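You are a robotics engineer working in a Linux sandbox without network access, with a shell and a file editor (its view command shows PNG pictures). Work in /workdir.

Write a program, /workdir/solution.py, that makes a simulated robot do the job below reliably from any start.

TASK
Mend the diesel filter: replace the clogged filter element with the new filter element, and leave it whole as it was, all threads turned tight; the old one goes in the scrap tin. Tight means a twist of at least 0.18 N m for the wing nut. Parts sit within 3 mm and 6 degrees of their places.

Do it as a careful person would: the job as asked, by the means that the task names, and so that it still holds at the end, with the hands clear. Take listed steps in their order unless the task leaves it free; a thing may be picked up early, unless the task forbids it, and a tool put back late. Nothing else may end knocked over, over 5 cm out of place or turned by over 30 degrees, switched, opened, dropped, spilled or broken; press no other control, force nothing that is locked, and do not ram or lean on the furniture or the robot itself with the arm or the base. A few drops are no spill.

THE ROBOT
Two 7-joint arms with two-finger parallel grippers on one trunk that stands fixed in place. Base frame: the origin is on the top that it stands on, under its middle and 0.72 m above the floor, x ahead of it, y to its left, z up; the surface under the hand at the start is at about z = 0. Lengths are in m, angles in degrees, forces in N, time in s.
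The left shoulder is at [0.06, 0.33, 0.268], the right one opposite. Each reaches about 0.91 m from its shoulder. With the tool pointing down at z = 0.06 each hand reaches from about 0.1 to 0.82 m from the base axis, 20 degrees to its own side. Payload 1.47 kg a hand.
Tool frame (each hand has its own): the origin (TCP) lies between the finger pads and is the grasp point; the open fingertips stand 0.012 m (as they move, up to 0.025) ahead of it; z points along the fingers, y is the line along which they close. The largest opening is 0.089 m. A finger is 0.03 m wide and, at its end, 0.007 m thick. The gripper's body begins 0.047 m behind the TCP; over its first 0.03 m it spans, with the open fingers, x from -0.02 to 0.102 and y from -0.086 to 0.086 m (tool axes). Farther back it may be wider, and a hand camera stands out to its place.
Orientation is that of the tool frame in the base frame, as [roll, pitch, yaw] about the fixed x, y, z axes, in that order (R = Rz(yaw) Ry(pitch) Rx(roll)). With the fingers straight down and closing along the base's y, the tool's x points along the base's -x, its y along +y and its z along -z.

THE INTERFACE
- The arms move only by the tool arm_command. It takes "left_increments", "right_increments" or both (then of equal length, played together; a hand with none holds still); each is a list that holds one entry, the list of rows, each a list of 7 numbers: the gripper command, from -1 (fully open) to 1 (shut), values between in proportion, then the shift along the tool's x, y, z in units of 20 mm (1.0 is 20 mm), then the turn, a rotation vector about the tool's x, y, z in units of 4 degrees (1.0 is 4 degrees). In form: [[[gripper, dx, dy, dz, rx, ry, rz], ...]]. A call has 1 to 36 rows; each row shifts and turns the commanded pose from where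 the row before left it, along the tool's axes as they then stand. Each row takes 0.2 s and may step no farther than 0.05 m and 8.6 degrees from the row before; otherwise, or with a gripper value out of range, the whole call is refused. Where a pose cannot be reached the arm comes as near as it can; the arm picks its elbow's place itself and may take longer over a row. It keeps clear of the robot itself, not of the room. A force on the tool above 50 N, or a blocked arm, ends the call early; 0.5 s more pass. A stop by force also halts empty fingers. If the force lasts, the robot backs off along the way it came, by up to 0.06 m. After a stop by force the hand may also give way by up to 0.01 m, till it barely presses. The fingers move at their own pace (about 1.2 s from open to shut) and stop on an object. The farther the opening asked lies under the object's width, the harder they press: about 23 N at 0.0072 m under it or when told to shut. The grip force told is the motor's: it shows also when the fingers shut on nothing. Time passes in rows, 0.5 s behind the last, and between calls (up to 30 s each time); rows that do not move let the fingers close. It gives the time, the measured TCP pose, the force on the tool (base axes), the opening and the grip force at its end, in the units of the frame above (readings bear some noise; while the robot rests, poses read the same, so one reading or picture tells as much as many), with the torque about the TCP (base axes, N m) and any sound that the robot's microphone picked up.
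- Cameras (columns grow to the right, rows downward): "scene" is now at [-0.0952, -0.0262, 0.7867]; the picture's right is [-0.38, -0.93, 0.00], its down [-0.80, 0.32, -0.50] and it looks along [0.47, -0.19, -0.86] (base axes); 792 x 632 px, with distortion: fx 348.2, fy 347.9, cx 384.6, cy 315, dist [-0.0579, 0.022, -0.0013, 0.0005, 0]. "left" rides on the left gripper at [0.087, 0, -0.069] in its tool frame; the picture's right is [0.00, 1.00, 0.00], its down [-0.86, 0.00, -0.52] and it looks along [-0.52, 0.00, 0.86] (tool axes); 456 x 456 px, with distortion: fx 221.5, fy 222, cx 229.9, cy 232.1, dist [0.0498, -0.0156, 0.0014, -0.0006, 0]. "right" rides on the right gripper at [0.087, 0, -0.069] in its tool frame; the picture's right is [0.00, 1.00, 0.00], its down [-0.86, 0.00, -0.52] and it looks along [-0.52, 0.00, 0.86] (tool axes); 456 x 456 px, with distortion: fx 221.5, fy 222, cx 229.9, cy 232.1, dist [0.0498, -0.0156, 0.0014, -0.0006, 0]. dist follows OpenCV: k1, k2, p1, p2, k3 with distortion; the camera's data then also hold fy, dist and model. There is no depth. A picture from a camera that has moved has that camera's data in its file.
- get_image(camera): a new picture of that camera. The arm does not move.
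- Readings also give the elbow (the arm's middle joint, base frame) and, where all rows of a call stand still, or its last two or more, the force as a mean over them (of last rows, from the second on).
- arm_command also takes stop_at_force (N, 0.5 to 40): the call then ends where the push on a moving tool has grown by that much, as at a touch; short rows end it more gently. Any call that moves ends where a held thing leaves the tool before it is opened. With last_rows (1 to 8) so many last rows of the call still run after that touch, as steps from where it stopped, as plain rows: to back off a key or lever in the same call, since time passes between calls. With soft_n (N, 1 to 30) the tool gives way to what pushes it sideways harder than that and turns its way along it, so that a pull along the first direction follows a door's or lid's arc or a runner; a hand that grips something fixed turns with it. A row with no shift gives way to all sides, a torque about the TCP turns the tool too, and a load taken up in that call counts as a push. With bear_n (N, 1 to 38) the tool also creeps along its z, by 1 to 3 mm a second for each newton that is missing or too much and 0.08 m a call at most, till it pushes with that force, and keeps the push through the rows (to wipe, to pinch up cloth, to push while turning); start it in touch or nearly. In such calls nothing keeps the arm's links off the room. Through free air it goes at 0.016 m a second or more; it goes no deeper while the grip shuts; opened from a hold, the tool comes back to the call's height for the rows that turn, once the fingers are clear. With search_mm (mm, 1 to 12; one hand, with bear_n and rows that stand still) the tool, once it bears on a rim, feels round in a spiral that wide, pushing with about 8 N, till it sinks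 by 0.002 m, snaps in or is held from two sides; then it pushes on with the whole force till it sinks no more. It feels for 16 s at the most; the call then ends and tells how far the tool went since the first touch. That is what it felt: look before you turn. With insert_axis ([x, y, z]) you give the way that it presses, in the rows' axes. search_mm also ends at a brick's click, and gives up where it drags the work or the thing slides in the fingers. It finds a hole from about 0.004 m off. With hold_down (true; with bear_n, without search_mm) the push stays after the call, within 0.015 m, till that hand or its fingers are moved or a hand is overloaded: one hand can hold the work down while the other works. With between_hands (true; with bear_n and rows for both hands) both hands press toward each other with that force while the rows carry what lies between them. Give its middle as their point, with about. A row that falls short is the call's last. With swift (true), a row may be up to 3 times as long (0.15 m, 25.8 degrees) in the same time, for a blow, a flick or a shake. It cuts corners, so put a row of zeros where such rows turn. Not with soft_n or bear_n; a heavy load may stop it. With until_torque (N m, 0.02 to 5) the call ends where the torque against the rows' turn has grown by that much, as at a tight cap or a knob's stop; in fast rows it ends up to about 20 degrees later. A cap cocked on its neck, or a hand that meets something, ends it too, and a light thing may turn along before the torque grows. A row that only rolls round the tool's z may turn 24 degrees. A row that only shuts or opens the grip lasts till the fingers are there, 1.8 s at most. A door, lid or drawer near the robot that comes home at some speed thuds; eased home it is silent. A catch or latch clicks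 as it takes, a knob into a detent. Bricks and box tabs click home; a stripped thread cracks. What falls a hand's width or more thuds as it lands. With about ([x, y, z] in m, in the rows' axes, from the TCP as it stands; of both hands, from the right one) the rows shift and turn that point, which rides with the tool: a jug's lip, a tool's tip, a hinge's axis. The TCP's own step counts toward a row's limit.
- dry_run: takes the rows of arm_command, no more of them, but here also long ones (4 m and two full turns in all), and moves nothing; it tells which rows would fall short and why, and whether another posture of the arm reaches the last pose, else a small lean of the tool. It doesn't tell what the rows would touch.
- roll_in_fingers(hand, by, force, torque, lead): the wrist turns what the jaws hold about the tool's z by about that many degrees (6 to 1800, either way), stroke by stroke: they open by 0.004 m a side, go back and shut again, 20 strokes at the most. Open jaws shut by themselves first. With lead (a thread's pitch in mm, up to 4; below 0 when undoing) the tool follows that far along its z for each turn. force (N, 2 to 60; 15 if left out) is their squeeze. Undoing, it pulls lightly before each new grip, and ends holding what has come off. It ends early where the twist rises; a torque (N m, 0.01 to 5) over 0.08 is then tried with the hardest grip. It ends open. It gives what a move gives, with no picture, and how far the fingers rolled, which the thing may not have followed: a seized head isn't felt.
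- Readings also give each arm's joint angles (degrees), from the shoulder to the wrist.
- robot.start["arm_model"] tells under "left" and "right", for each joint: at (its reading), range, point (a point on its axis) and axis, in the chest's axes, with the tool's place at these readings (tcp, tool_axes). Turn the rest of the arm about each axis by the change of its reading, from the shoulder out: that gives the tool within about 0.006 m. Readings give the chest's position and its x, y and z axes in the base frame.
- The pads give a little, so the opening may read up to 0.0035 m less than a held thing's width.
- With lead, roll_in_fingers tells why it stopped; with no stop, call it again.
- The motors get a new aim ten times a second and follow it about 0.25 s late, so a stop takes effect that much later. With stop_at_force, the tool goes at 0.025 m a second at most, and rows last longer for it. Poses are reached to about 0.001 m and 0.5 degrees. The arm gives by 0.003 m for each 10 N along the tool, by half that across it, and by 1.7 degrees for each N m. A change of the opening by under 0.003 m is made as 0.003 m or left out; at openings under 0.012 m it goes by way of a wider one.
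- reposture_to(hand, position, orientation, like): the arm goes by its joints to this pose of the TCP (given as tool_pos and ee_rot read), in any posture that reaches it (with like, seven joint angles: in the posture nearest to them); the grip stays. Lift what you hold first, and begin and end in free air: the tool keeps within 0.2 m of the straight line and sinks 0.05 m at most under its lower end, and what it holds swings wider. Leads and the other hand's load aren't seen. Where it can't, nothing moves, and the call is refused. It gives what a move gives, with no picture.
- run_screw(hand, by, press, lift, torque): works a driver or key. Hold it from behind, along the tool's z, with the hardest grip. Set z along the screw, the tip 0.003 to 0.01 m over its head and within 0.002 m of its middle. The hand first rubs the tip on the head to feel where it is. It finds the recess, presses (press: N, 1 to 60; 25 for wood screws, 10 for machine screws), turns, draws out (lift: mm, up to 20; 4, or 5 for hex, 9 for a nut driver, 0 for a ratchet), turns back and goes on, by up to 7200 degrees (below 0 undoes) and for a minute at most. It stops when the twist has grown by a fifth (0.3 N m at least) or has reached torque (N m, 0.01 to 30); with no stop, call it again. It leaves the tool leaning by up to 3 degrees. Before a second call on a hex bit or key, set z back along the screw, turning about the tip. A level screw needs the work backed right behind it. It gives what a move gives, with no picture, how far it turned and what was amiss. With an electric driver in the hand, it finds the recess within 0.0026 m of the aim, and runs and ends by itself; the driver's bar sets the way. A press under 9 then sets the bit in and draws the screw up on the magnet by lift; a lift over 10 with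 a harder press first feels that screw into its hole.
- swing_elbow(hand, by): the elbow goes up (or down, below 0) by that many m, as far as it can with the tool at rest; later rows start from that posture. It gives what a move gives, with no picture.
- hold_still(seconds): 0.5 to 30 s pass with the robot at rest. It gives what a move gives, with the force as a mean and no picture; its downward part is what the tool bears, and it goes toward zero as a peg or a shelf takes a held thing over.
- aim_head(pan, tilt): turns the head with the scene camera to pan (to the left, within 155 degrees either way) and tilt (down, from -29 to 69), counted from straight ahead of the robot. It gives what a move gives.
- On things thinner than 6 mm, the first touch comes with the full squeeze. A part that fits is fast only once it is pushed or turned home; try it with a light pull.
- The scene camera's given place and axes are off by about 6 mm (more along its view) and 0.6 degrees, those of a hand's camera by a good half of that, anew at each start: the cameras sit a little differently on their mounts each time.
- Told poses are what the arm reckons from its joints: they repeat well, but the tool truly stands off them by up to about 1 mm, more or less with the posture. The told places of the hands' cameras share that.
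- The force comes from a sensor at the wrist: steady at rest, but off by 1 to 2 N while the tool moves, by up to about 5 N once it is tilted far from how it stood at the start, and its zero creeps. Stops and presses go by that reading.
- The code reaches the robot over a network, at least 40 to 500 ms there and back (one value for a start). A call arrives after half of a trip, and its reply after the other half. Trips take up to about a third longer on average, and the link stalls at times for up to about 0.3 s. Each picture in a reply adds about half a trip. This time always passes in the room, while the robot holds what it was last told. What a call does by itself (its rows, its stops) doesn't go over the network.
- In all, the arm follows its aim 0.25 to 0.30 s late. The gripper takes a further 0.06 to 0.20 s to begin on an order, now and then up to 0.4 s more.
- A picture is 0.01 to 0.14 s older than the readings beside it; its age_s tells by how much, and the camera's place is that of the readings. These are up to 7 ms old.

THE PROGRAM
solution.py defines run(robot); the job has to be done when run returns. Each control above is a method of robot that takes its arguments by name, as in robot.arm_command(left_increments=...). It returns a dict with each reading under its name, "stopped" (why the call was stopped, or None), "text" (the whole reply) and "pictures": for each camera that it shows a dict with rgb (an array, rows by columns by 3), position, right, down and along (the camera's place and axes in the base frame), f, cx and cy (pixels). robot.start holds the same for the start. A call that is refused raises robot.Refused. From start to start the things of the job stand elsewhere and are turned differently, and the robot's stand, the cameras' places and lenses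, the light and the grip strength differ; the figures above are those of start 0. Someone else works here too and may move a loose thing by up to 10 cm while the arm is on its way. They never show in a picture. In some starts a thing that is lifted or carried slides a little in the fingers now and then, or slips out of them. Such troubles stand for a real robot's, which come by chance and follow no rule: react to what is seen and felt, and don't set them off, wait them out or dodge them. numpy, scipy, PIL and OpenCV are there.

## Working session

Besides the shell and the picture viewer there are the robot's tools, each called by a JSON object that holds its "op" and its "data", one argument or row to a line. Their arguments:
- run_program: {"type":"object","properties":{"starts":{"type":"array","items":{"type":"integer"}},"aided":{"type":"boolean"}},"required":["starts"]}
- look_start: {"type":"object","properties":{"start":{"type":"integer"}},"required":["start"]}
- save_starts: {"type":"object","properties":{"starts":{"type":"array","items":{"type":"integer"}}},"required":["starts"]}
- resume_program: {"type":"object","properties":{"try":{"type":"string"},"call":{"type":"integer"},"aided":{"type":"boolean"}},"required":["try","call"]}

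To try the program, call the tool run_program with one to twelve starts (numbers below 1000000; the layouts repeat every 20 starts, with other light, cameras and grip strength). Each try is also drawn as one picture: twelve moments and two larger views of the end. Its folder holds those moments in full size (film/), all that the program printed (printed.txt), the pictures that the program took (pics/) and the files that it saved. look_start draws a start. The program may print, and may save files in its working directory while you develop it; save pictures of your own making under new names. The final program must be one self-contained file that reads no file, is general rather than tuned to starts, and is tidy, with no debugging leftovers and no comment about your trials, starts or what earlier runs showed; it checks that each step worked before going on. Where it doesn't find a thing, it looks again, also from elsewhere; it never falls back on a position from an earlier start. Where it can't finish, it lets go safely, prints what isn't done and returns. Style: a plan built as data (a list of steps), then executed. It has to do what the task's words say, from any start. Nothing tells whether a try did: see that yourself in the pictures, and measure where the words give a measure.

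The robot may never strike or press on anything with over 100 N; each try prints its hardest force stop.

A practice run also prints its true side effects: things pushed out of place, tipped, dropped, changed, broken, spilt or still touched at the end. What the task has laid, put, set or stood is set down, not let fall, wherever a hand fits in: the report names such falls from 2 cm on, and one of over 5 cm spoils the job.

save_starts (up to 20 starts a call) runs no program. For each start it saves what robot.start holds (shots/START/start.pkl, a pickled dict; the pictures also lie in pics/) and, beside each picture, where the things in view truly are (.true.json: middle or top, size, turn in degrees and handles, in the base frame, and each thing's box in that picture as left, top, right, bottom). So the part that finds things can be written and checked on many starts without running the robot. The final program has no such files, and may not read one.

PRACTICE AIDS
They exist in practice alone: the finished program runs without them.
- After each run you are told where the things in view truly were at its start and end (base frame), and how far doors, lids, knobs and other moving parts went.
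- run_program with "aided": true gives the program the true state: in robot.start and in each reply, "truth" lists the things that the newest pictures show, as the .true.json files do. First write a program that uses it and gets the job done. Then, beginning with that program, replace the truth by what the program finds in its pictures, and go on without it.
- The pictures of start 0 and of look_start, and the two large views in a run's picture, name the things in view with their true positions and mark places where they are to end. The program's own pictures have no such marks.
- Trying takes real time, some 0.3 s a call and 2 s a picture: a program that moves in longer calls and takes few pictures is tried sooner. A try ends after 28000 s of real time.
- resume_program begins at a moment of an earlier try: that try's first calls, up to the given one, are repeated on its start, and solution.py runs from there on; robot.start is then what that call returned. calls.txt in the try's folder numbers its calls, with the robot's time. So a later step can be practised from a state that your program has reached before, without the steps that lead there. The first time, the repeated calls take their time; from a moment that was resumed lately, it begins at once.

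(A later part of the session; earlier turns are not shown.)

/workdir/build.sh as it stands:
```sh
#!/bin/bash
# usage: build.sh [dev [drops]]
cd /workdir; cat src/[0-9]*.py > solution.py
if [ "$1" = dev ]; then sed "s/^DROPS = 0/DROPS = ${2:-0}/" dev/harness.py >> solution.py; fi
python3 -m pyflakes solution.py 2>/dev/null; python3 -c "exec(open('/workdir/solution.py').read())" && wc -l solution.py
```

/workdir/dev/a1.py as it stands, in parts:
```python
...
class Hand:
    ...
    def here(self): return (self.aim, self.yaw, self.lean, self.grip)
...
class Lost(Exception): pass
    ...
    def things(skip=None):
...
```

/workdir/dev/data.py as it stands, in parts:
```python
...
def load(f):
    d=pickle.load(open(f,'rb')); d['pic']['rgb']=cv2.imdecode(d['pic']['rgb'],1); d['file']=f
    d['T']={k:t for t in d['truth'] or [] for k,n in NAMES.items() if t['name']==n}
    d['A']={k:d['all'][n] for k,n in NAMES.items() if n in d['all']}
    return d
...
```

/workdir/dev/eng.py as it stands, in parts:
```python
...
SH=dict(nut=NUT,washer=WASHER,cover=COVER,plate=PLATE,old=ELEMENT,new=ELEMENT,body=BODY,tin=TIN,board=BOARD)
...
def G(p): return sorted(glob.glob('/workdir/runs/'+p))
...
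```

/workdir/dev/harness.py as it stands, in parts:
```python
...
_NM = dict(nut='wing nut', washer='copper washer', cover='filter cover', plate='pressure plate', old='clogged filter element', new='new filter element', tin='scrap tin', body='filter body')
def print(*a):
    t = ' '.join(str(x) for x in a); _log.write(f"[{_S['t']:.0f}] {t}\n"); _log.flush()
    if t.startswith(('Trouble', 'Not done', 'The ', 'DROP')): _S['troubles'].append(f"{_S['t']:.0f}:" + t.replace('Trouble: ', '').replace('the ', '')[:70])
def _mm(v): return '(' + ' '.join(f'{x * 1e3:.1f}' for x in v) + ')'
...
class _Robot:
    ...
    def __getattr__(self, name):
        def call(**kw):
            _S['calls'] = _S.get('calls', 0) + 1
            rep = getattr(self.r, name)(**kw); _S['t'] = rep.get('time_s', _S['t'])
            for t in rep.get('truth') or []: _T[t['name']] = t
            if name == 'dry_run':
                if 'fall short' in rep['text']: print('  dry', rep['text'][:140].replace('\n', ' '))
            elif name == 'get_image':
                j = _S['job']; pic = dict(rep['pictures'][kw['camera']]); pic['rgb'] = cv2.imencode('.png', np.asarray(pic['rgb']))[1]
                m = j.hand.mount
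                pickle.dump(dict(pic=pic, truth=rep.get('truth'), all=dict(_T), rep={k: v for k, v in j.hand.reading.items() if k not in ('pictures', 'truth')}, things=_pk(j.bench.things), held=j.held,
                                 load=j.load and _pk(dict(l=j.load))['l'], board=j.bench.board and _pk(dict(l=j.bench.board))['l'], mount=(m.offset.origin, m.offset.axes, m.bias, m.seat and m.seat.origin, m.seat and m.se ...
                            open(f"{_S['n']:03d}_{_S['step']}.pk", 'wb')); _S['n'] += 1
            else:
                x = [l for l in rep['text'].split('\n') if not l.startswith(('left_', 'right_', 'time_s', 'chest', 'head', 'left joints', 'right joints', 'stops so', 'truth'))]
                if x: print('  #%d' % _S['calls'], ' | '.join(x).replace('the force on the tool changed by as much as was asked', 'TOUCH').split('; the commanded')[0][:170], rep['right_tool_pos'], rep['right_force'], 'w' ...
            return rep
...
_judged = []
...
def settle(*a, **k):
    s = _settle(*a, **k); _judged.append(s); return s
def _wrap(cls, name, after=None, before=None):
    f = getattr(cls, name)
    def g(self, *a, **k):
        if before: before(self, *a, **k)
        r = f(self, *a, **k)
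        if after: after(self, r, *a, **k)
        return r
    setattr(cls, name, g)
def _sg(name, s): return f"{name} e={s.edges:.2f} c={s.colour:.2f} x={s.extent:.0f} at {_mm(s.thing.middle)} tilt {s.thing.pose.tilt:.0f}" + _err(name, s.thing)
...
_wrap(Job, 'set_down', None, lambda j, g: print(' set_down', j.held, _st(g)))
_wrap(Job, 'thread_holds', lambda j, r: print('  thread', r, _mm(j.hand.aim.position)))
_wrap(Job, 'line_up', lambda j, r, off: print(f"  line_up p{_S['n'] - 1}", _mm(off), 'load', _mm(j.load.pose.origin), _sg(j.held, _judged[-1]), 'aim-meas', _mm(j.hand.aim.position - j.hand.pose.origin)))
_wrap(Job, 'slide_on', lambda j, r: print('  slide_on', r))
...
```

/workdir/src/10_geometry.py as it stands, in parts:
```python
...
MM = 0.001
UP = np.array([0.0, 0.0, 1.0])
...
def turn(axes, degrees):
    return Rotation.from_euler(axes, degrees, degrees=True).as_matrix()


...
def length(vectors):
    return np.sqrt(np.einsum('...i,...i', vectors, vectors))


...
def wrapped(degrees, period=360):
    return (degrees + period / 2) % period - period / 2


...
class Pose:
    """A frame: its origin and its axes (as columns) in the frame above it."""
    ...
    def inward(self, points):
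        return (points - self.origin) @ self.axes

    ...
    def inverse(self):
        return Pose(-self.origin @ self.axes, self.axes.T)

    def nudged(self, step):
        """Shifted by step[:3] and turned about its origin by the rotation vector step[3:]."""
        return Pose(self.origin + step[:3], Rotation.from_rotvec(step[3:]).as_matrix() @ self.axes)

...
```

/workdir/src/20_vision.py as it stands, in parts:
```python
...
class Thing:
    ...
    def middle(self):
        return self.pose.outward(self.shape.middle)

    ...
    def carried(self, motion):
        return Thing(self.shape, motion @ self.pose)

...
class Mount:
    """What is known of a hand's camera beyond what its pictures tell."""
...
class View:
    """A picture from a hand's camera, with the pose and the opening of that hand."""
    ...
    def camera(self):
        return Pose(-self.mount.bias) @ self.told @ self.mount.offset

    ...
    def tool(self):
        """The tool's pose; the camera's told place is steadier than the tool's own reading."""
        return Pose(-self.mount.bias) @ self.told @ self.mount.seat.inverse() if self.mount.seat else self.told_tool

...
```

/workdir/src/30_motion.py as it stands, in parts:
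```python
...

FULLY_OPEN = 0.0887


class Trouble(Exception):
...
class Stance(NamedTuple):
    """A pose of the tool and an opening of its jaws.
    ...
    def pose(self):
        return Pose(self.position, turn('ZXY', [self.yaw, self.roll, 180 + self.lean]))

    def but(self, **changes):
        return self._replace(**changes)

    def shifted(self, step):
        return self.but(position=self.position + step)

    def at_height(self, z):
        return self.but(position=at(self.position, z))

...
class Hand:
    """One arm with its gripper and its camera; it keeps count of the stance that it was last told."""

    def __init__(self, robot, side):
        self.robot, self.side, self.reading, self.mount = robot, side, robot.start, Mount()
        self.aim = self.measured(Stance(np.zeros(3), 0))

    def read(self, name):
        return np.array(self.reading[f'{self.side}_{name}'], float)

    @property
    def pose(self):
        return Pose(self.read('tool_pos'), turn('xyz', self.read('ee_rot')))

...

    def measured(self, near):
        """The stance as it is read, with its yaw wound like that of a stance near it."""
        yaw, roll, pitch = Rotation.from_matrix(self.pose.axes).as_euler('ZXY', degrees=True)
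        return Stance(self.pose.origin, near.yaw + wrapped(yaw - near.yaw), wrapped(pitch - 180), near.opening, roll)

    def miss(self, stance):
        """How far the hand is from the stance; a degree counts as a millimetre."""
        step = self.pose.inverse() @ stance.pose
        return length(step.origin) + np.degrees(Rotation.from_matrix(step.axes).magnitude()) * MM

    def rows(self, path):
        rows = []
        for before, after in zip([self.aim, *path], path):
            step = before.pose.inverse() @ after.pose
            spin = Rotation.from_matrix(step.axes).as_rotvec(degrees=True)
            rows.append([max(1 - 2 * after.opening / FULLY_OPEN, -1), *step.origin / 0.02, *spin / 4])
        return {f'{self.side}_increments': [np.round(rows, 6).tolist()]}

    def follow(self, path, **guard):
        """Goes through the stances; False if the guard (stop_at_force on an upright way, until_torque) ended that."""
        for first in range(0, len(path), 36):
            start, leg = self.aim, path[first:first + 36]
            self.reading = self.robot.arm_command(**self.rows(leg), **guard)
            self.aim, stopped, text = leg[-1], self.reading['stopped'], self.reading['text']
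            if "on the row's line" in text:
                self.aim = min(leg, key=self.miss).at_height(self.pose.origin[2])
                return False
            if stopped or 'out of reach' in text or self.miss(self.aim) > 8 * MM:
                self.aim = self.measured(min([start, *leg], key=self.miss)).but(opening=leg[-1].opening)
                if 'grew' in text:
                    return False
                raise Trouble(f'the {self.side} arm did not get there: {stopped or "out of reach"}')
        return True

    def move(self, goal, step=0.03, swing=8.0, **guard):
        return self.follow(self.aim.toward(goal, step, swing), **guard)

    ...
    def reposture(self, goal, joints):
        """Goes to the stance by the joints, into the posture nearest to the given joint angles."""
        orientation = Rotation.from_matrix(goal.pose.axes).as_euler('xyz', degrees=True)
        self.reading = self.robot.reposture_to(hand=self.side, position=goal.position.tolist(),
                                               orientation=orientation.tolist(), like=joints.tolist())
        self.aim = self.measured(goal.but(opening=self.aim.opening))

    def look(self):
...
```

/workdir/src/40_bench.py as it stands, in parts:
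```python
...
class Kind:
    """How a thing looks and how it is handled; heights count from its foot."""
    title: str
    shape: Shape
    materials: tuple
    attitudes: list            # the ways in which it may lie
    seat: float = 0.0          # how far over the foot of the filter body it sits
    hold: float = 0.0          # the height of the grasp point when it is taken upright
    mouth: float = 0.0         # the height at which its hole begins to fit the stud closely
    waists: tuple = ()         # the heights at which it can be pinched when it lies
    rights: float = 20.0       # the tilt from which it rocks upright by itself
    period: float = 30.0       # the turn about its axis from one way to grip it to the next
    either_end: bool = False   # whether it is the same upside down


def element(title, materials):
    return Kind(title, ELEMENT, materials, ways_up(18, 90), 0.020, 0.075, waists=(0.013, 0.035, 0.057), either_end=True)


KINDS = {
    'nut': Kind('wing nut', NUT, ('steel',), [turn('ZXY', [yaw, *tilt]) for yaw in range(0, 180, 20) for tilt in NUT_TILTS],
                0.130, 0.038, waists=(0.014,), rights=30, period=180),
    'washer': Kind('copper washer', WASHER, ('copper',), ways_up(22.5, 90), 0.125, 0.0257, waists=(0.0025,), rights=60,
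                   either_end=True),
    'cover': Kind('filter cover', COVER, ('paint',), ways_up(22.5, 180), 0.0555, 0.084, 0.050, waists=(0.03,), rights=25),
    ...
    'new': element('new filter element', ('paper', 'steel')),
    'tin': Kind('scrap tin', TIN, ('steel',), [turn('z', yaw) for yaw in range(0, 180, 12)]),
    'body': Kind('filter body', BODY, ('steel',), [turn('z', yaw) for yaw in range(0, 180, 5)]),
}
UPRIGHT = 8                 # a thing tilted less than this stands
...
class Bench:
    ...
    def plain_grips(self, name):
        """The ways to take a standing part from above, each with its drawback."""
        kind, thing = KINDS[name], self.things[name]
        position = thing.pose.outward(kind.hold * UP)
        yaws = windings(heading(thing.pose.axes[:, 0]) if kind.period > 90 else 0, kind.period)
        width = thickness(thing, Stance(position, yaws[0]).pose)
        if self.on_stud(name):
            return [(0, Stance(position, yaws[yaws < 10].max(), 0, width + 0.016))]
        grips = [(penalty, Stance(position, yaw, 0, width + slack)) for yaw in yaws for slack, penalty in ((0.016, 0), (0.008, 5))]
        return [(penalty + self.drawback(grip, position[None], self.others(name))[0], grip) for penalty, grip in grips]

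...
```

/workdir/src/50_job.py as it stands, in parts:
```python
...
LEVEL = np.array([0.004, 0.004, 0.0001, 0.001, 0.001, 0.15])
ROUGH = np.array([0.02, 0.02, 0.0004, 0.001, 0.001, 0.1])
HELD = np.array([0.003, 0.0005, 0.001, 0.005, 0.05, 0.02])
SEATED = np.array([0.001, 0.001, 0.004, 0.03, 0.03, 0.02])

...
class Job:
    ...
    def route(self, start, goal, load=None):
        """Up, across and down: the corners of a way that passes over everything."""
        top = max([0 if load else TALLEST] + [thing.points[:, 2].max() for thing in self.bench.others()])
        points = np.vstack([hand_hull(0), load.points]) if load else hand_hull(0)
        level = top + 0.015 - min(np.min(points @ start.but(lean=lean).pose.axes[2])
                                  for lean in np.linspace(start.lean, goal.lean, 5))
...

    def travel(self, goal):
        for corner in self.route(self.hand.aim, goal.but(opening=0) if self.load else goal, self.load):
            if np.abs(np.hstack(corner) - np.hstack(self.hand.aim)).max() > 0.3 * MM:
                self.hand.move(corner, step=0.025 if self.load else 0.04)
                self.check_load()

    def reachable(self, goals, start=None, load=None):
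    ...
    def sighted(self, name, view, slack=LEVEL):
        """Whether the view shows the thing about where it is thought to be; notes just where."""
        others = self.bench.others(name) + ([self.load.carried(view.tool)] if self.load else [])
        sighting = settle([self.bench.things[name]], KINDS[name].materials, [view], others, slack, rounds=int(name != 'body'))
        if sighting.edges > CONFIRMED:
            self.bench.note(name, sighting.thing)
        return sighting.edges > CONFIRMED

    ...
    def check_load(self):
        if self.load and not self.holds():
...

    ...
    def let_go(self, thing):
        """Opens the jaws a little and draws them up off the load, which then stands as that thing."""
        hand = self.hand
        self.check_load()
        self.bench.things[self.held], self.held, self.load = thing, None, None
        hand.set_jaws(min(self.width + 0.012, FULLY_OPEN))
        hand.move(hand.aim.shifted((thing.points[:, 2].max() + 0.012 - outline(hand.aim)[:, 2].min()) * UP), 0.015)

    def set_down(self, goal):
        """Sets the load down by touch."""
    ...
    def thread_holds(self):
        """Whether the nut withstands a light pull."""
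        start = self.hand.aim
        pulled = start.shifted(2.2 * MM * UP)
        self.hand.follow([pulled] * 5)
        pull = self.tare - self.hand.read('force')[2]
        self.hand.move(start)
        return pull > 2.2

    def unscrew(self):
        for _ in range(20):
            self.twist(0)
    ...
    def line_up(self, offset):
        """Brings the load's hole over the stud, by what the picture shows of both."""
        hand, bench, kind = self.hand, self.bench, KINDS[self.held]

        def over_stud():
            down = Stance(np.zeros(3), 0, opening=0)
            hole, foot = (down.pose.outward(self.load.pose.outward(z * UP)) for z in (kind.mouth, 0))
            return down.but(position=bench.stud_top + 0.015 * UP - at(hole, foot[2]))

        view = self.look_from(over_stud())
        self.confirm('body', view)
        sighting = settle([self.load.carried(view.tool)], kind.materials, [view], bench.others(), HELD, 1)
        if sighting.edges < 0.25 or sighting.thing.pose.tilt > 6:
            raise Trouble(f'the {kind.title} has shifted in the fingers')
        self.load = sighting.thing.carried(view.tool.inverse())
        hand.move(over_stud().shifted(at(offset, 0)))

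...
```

```bash
cd /workdir && cat >> dev/eng.py <<'E'
NM=dict(nut='wing nut',washer='copper washer',cover='filter cover',plate='pressure plate',old='clogged filter element',new='new filter element',tin='scrap tin',body='filter body')
def pk(f):
    d=pickle.load(open(f,'rb')); p=dict(d['pic']); p['rgb']=cv2.imdecode(p['rgb'],1); m=Mount(); a=d['mount']
    m.offset=Pose(a[0],a[1]); m.bias=a[2]; m.seat=Pose(a[3],a[4]) if a[3] is not None else None; m.gain=a[5]; r=d['rep']
    v=View(p,m,Pose(r['right_tool_pos'],turn('xyz',r['right_ee_rot'])),float(r['right_width'])); v.d=d; v.tag=f.split('/')[-2][4:]+'/'+f.split('/')[-1][:3]
    v.things={k:Thing(SH[k],Pose(*x)) for k,x in d['things'].items()}; v.held=d['held']; v.load=d['load'] and Thing(SH[d['held']],Pose(*d['load']))
    v.true={k:t for k,n in NM.items() for t in d['truth'] or [] if t['name']==n}
    return v
def mm(v): return '('+' '.join(f'{x*1e3:5.1f}' for x in v)+')'
E
cat > /tmp/h1.py <<'E'
exec(open('/workdir/dev/eng.py').read())
for f in G('014_*/*fit*.pk'):
    v=pk(f)
    if not v.held: continue
    k=KINDS[v.held]; t=v.true.get(v.held)
    nominal=Thing(k.shape,Pose((0,0,k.hold),v.load.pose.axes))
    out=f'{v.tag} {v.held:6s} true '+(mm(v.tool.inward(np.array(t['centre']))+k.shape.middle) if t else '-')
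    for sl in (HELD,[0.003,0.0005,0.0001,0.005,0.05,0.02],[0.003,0.0005,0.0001,0.005,0.01,0.02]):
        s=settle([nominal.carried(v.tool)],k.materials,[v],list(v.things.values()),np.array(sl),1)
        l=s.thing.carried(v.tool.inverse()); out+=f' | {mm(l.pose.origin)} t{s.thing.pose.tilt:.1f} e{s.edges:.2f}'
    b=v.true.get('body'); sb=settle([v.things['body']],('steel',),[v],[x for n,x in v.things.items() if n!='body']+[s.thing],LEVEL,0)
    print(out,'body d',mm(sb.thing.middle-b['centre']) if b else '')
E
python3 /tmp/h1.py
```

```text
start101/047 new    true (  0.1  -0.1  74.6) | (  0.9   0.1  74.1) t0.3 e0.69 | (  0.4   0.2  74.8) t0.7 e0.63 | (  0.3   0.2  74.8) t0.5 e0.64 body d ( -0.6   0.7   0.0)
start101/051 plate  true (  0.3   0.4  28.9) | (  0.7   0.1  28.0) t0.1 e0.79 | ( -0.2  -0.1  29.0) t0.7 e0.78 | ( -0.1  -0.1  29.0) t0.4 e0.78 body d ( -0.6   0.6   0.0)
start101/055 cover  true (  0.4   0.2  83.7) | (  0.7   0.1  83.9) t0.9 e0.65 | (  0.7   0.1  84.0) t0.9 e0.64 | (  0.7   0.1  84.0) t0.8 e0.64 body d ( -0.5   0.7   0.0)
start101/059 washer true ( -0.4   0.0  25.3) | ( -0.8   0.1  26.2) t0.2 e0.87 | ( -0.4   0.1  25.7) t0.6 e0.86 | ( -0.4   0.1  25.7) t0.4 e0.87 body d ( -1.0   0.4   0.0)
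start101/063 nut    true ( -0.5  -0.0  38.2) | ( -0.7   0.1  38.0) t2.0 e0.54 | ( -0.6   0.1  38.0) t2.0 e0.55 | ( -0.2   0.2  38.0) t0.7 e0.51 body d ( -0.6   0.4   0.0)
start102/035 new    true (  1.1   0.2  75.3) | ( -1.4   0.3  75.1) t1.4 e0.71 | ( -1.3   0.2  75.0) t1.5 e0.71 | ( -1.2   0.3  75.0) t1.4 e0.71 body d (  0.4   0.1  -0.0)
start102/039 plate  true ( -0.6   0.2  29.2) | ( -1.8   0.1  29.8) t1.4 e0.73 | ( -1.0   0.1  29.0) t0.8 e0.72 | ( -0.9   0.1  29.0) t0.4 e0.71 body d (  0.5  -0.0  -0.0)
start102/043 cover  true ( -0.6  -0.2  84.2) | ( -0.4   0.4  84.3) t0.2 e0.54 | ( -0.4   0.4  84.0) t0.1 e0.54 | ( -0.4   0.4  84.0) t0.1 e0.54 body d (  0.4   0.0   0.0)
start102/047 washer true (  0.9  -0.1  26.0) | ( -0.8   0.2  26.6) t1.7 e0.84 | (  0.1   0.1  25.7) t0.9 e0.84 | (  0.1   0.1  25.7) t0.6 e0.83 body d (  0.3  -0.0   0.0)
start102/051 nut    true ( -0.8   0.3  37.6) | ( -1.7   0.2  38.0) t2.0 e0.52 | ( -1.6   0.2  38.0) t2.1 e0.52 | ( -1.2   0.2  38.0) t0.3 e0.48 body d (  0.2  -0.0   0.0)
start118/048 new    true (  0.6  -0.1  75.2) | (  0.4   0.4  74.5) t0.4 e0.69 | ( -0.1   0.4  74.9) t0.4 e0.67 | (  0.1   0.4  74.9) t0.4 e0.67 body d ( -0.4   0.4   0.0)
start118/060 plate  true ( -0.6  -0.3  28.8) | (  0.5   0.0  27.7) t0.2 e0.76 | ( -0.7   0.1  29.0) t0.7 e0.73 | ( -0.6   0.1  29.0) t0.3 e0.73 body d ( -0.5   0.2   0.0)
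start118/061 plate  true ( -1.0  -0.3  28.8) | (  0.4   0.0  27.7) t0.3 e0.78 | ( -0.7  -0.0  29.0) t0.7 e0.74 | ( -0.6   0.0  29.0) t0.4 e0.75 body d ( -1.0   0.4   0.0)
start118/062 plate  true ( -0.7   0.2  29.0) | (  0.5   0.0  27.7) t0.3 e0.77 | ( -0.7  -0.0  29.0) t0.7 e0.74 | ( -0.7   0.0  29.0) t0.6 e0.74 body d ( -1.1   0.3   0.0)
start118/063 plate  true ( -0.5  -0.4  29.4) | (  0.4   0.0  27.8) t0.3 e0.79 | ( -0.7  -0.0  29.0) t0.8 e0.76 | ( -0.7  -0.0  29.0) t0.6 e0.76 body d ( -1.0   0.3   0.0)
start118/067 cover  true ( -1.0   0.2  84.0) | ( -0.9   0.1  84.6) t0.9 e0.64 | ( -0.9   0.1  84.1) t0.6 e0.64 | ( -0.9   0.1  84.1) t0.6 e0.64 body d ( -0.4   0.1   0.0)
start118/068 cover  true ( -1.7   0.1  84.0) | ( -1.0   0.1  84.5) t0.9 e0.64 | ( -0.9   0.1  84.1) t0.6 e0.64 | ( -0.9   0.1  84.1) t0.6 e0.64 body d ( -0.5   0.1   0.0)
start118/069 cover  true ( -1.8   0.2  84.1) | ( -1.0   0.1  84.6) t0.8 e0.65 | ( -0.9   0.1  84.1) t0.6 e0.65 | ( -0.9   0.1  84.1) t0.6 e0.65 body d ( -0.5  -0.0   0.0)
start118/070 cover  true ( -1.6  -0.1  84.0) | ( -1.0   0.1  84.5) t0.8 e0.65 | ( -0.9   0.1  84.1) t0.6 e0.64 | ( -0.9   0.1  84.1) t0.6 e0.64 body d ( -0.6  -0.1   0.0)
start118/074 washer true (  1.1  -0.1  26.3) | (  0.4   0.1  26.6) t0.3 e0.81 | (  1.1   0.1  25.7) t0.7 e0.80 | (  1.1   0.1  25.7) t0.5 e0.80 body d ( -0.5  -0.2   0.0)
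start118/075 washer true (  0.5   0.4  25.7) | (  0.6   0.1  26.3) t0.2 e0.81 | (  1.1   0.1  25.7) t0.7 e0.81 | (  1.1   0.1  25.7) t0.3 e0.81 body d ( -0.7  -0.2   0.0)
start118/076 washer true (  0.9   0.2  26.6) | (  0.3   0.1  26.6) t0.3 e0.80 | (  1.1   0.1  25.7) t0.7 e0.79 | (  1.1   0.1  25.7) t0.2 e0.79 body d ( -0.7   0.0   0.1)
start118/077 washer true (  0.5   0.4  26.0) | (  0.3   0.1  26.6) t0.4 e0.82 | (  1.1   0.1  25.7) t0.5 e0.81 | (  1.0   0.1  25.7) t0.3 e0.80 body d ( -0.7  -0.1   0.1)
start118/081 nut    true (  0.8   0.0  38.0) | (  0.6   0.1  37.9) t0.7 e0.56 | (  0.5   0.1  38.0) t0.7 e0.56 | (  0.6   0.1  38.0) t0.3 e0.56 body d ( -0.5   0.0   0.1)
```

```bash
cd /workdir && python3 - <<'E'
import re
def sub(path, old, new, n=1):
    s=open(path).read(); assert s.count(old)>=1, (path, old); assert n!=1 or s.count(old)==1, (s.count(old), old); open(path,'w').write(s.replace(old,new))
M='src/30_motion.py'
sub(M,"FULLY_OPEN = 0.0887\n","FULLY_OPEN = 0.0887\nPLAY = np.diag([0.0004] * 3 + [0.004] * 3) ** 2     # the variance with which an arm rests off its aim\n")
sub(M,'''    def shifted(self, step):
        return self.but(position=self.position + step)
''','''    def posed(self, pose):
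        """The stance with that pose, and with its yaw wound like this one's."""
        yaw, roll, pitch = Rotation.from_matrix(pose.axes).as_euler('ZXY', degrees=True)
        return Stance(pose.origin, self.yaw + wrapped(yaw - self.yaw), wrapped(pitch - 180), self.opening, roll)

    def gap(self, pose):
        """How far the stance is from the pose; a degree counts as a millimetre."""
        step = pose.inverse() @ self.pose
        return length(step.origin) + np.degrees(Rotation.from_matrix(step.axes).magnitude()) * MM

    def shifted(self, step):
        return self.but(position=self.position + step)
''')
sub(M,'''    """One arm with its gripper and its camera; it keeps count of the stance that it was last told."""
''','''    """One arm with its gripper and its camera.

    The arm adds each step to its aim, which it doesn't tell; so the aim is kept count of here.
    """
''')
sub(M,"        self.aim = self.measured(Stance(np.zeros(3), 0))\n","        self.reset(Stance(np.zeros(3), 0).posed(self.pose))\n")
s=open(M).read()
a=s.index("    def measured(self, near):"); b=s.index("    def rows(self, path):")
s=s[:a]+'''    def miss(self, stance):
        return stance.gap(self.pose)

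    def reset(self, aim):
        """Begins the count anew from a guess at the aim."""
        self.aim, self.anchor, self.doubt = aim, aim.position, 3 * PLAY

    def reckon(self):
        """Trues the aim by the reading, as a Kalman filter does; for use in free air."""
        pose, aim, lever = self.pose, self.aim.pose, np.eye(6)
        lever[:3, 3:] = np.cross(np.eye(3), aim.origin - self.anchor).T
        doubt = lever @ self.doubt @ lever.T + 0.05 * PLAY
        gain = doubt @ np.linalg.inv(doubt + PLAY)
        error = np.r_[pose.origin - aim.origin, Rotation.from_matrix(pose.axes @ aim.axes.T).as_rotvec()]
        self.aim, self.anchor, self.doubt = self.aim.posed(aim.nudged(gain @ error)), aim.origin, doubt - gain @ doubt

'''+s[b:]
open(M,'w').write(s)
sub(M,"                self.aim = min(leg, key=self.miss).at_height(self.pose.origin[2])\n","                self.aim = min(leg, key=self.miss).at_height(self.pose.origin[2])\n                self.doubt = self.doubt + PLAY * [0.3, 0.3, 3, 0, 0, 0]\n")
sub(M,"                self.aim = self.measured(min([start, *leg], key=self.miss)).but(opening=leg[-1].opening)\n","                self.reset(min([start, *leg], key=self.miss).posed(self.pose).but(opening=leg[-1].opening))\n")
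sub(M,"        self.aim = self.measured(goal.but(opening=self.aim.opening))\n","        self.reset(goal.but(opening=self.aim.opening).posed(self.pose))\n")
J='src/50_job.py'
sub(J,'''        for corner in self.route(self.hand.aim, goal.but(opening=0) if self.load else goal, self.load):
            if np.abs(np.hstack(corner) - np.hstack(self.hand.aim)).max() > 0.3 * MM:
                self.hand.move(corner, step=0.025 if self.load else 0.04)
                self.check_load()
''','''        hand = self.hand
        for corner in self.route(hand.aim, goal.but(opening=0) if self.load else goal, self.load):
            if corner.gap(hand.aim.pose) > MM or abs(corner.yaw - hand.aim.yaw) > 1 or corner.opening != hand.aim.opening:
                hand.move(corner, step=0.025 if self.load else 0.04)
                hand.reckon()
                self.check_load()
''')
sub(J,'''        others = self.bench.others(name) + ([self.load.carried(view.tool)] if self.load else [])
        sighting = settle([self.bench.things[name]], KINDS[name].materials, [view], others, slack, rounds=int(name != 'body'))
''','''        kind, thing = KINDS[name], self.bench.things[name]
        others = self.bench.others(name) + ([self.load.carried(view.tool)] if self.load else [])
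        if kind.round and thing.pose.tilt < UPRIGHT:
            slack = slack * [1, 1, 1, 1, 1, 0.001]
        sighting = settle([thing], kind.materials, [view], others, slack, rounds=int(name != 'body'))
''')
sub(J,'''        """Whether the nut withstands a light pull."""
        start = self.hand.aim
        pulled = start.shifted(2.2 * MM * UP)
        self.hand.follow([pulled] * 5)
        pull = self.tare - self.hand.read('force')[2]
        self.hand.move(start)
        return pull > 2.2
''','''        """Whether the nut withstands a light pull."""
        hand, start = self.hand, self.hand.aim
        for rise in (2.2 * MM, 3.6 * MM, 5 * MM):
            hand.follow([start.shifted(rise * UP)] * 5)
            pull = self.tare - hand.read('force')[2]
            if pull > 2.5:
                break
        hand.move(start)
        return pull > 2.5
''')
sub(J,'''        sighting = settle([self.load.carried(view.tool)], kind.materials, [view], bench.others(), HELD, 1)
''','''        firm, slid = (settle([self.load.carried(view.tool)], kind.materials, [view], bench.others(), slack, 1) for slack in (HELD, SLID))
        sighting = slid if abs(slid.thing.middle[2] - firm.thing.middle[2]) > 1.8 * MM and slid.edges > firm.edges else firm
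''')
sub(J,"HELD = np.array([0.003, 0.0005, 0.001, 0.005, 0.05, 0.02])\n","HELD = np.array([0.003, 0.0005, 0.0001, 0.005, 0.02, 0.02])\nSLID = np.array([0.003, 0.0005, 0.003, 0.005, 0.05, 0.02])\n")
B='src/40_bench.py'
sub(B,'''    either_end: bool = False   # whether it is the same upside down
''','''    either_end: bool = False   # whether it is the same upside down

    @property
    def round(self):
        return self.period < 90
''')
sub(B,"if kind.period > 90 else 0, kind.period)","if not kind.round else 0, kind.period)")
sub(B,"[turn('z', yaw) for yaw in range(0, 180, 12)]),","[turn('z', yaw) for yaw in range(0, 180, 12)], period=180),")
sub(B,"[turn('z', yaw) for yaw in range(0, 180, 5)]),","[turn('z', yaw) for yaw in range(0, 180, 5)], period=180),")
sub(B,"        grips = [(penalty, Stance(position, yaw, 0, width + slack)) for yaw in yaws for slack, penalty in ((0.016, 0), (0.008, 5))]\n",
 "        grips = [(penalty + 0.005 * abs(yaw), Stance(position, yaw, 0, width + slack))\n                 for yaw in yaws for slack, penalty in ((0.016, 0), (0.008, 5))]\n")
H='dev/harness.py'
sub(H,'''_wrap(Job, 'line_up', lambda j, r, off: print(f"  line_up p{_S['n'] - 1}", _mm(off), 'load', _mm(j.load.pose.origin), _sg(j.held, _judged[-1]), 'aim-meas', _mm(j.hand.aim.position - j.hand.pose.origin)))''',
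'''def _rel(j):
    a, b = _T.get(_NM[j.held]), _T.get(_NM['body'])
    return _mm((np.array(a['centre']) - b['centre'])[:2]) if a and b else ''
_wrap(Job, 'line_up', lambda j, r, off: print(f"  line_up p{_S['n'] - 1}", _mm(off), 'load', _mm(j.load.pose.origin), 'firm/slid e %.2f %.2f' % (_judged[-2].edges, _judged[-1].edges), 'slid-firm', _mm(_judged[-1].thing.middle - _judged[-2].thing.middle), 'tilt %.0f' % _judged[-1].thing.pose.tilt, 'true off stud', _rel(j), 'aim-meas', _mm(j.hand.aim.position - j.hand.pose.origin)))
def _gap(h): return _mm(h.pose.origin - h.aim.position) + ' ' + str(Rotation.from_matrix(h.pose.axes @ h.aim.pose.axes.T).as_rotvec(degrees=True).round(2))
_wrap(Hand, 'reckon', None, lambda h: print('    reckon', _gap(h)))
_wrap(Job, 'twist', lambda j, r, yaw, **k: print('    twist', round(yaw), r, _gap(j.hand), j.hand.read('force'), j.hand.read('torque')[2], 'body', _T.get('filter body', {}).get('centre')))
_wrap(Hand, 'feel_down', lambda h, r, *a: print('    felt %.1f' % (r * 1e3), _gap(h), h.read('force')))''')
sub(H,"lambda j, r: print('  thread', r, _mm(j.hand.aim.position)))","lambda j, r: print('  thread', r, _mm(j.hand.aim.position), 'tare', j.tare, 'pulls', _S['fz'][-4:]))")
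sub(H,"            for t in rep.get('truth') or []: _T[t['name']] = t\n            if name == 'dry_run':","            for t in rep.get('truth') or []: _T[t['name']] = t\n            if 'right_force' in rep: _S['fz'] = _S.get('fz', [])[-5:] + [rep['right_force'][2]]\n            if name == 'dry_run':")
E
grep -n "measured(" src/*.py; ./build.sh dev
```

```text
1657 solution.py
```

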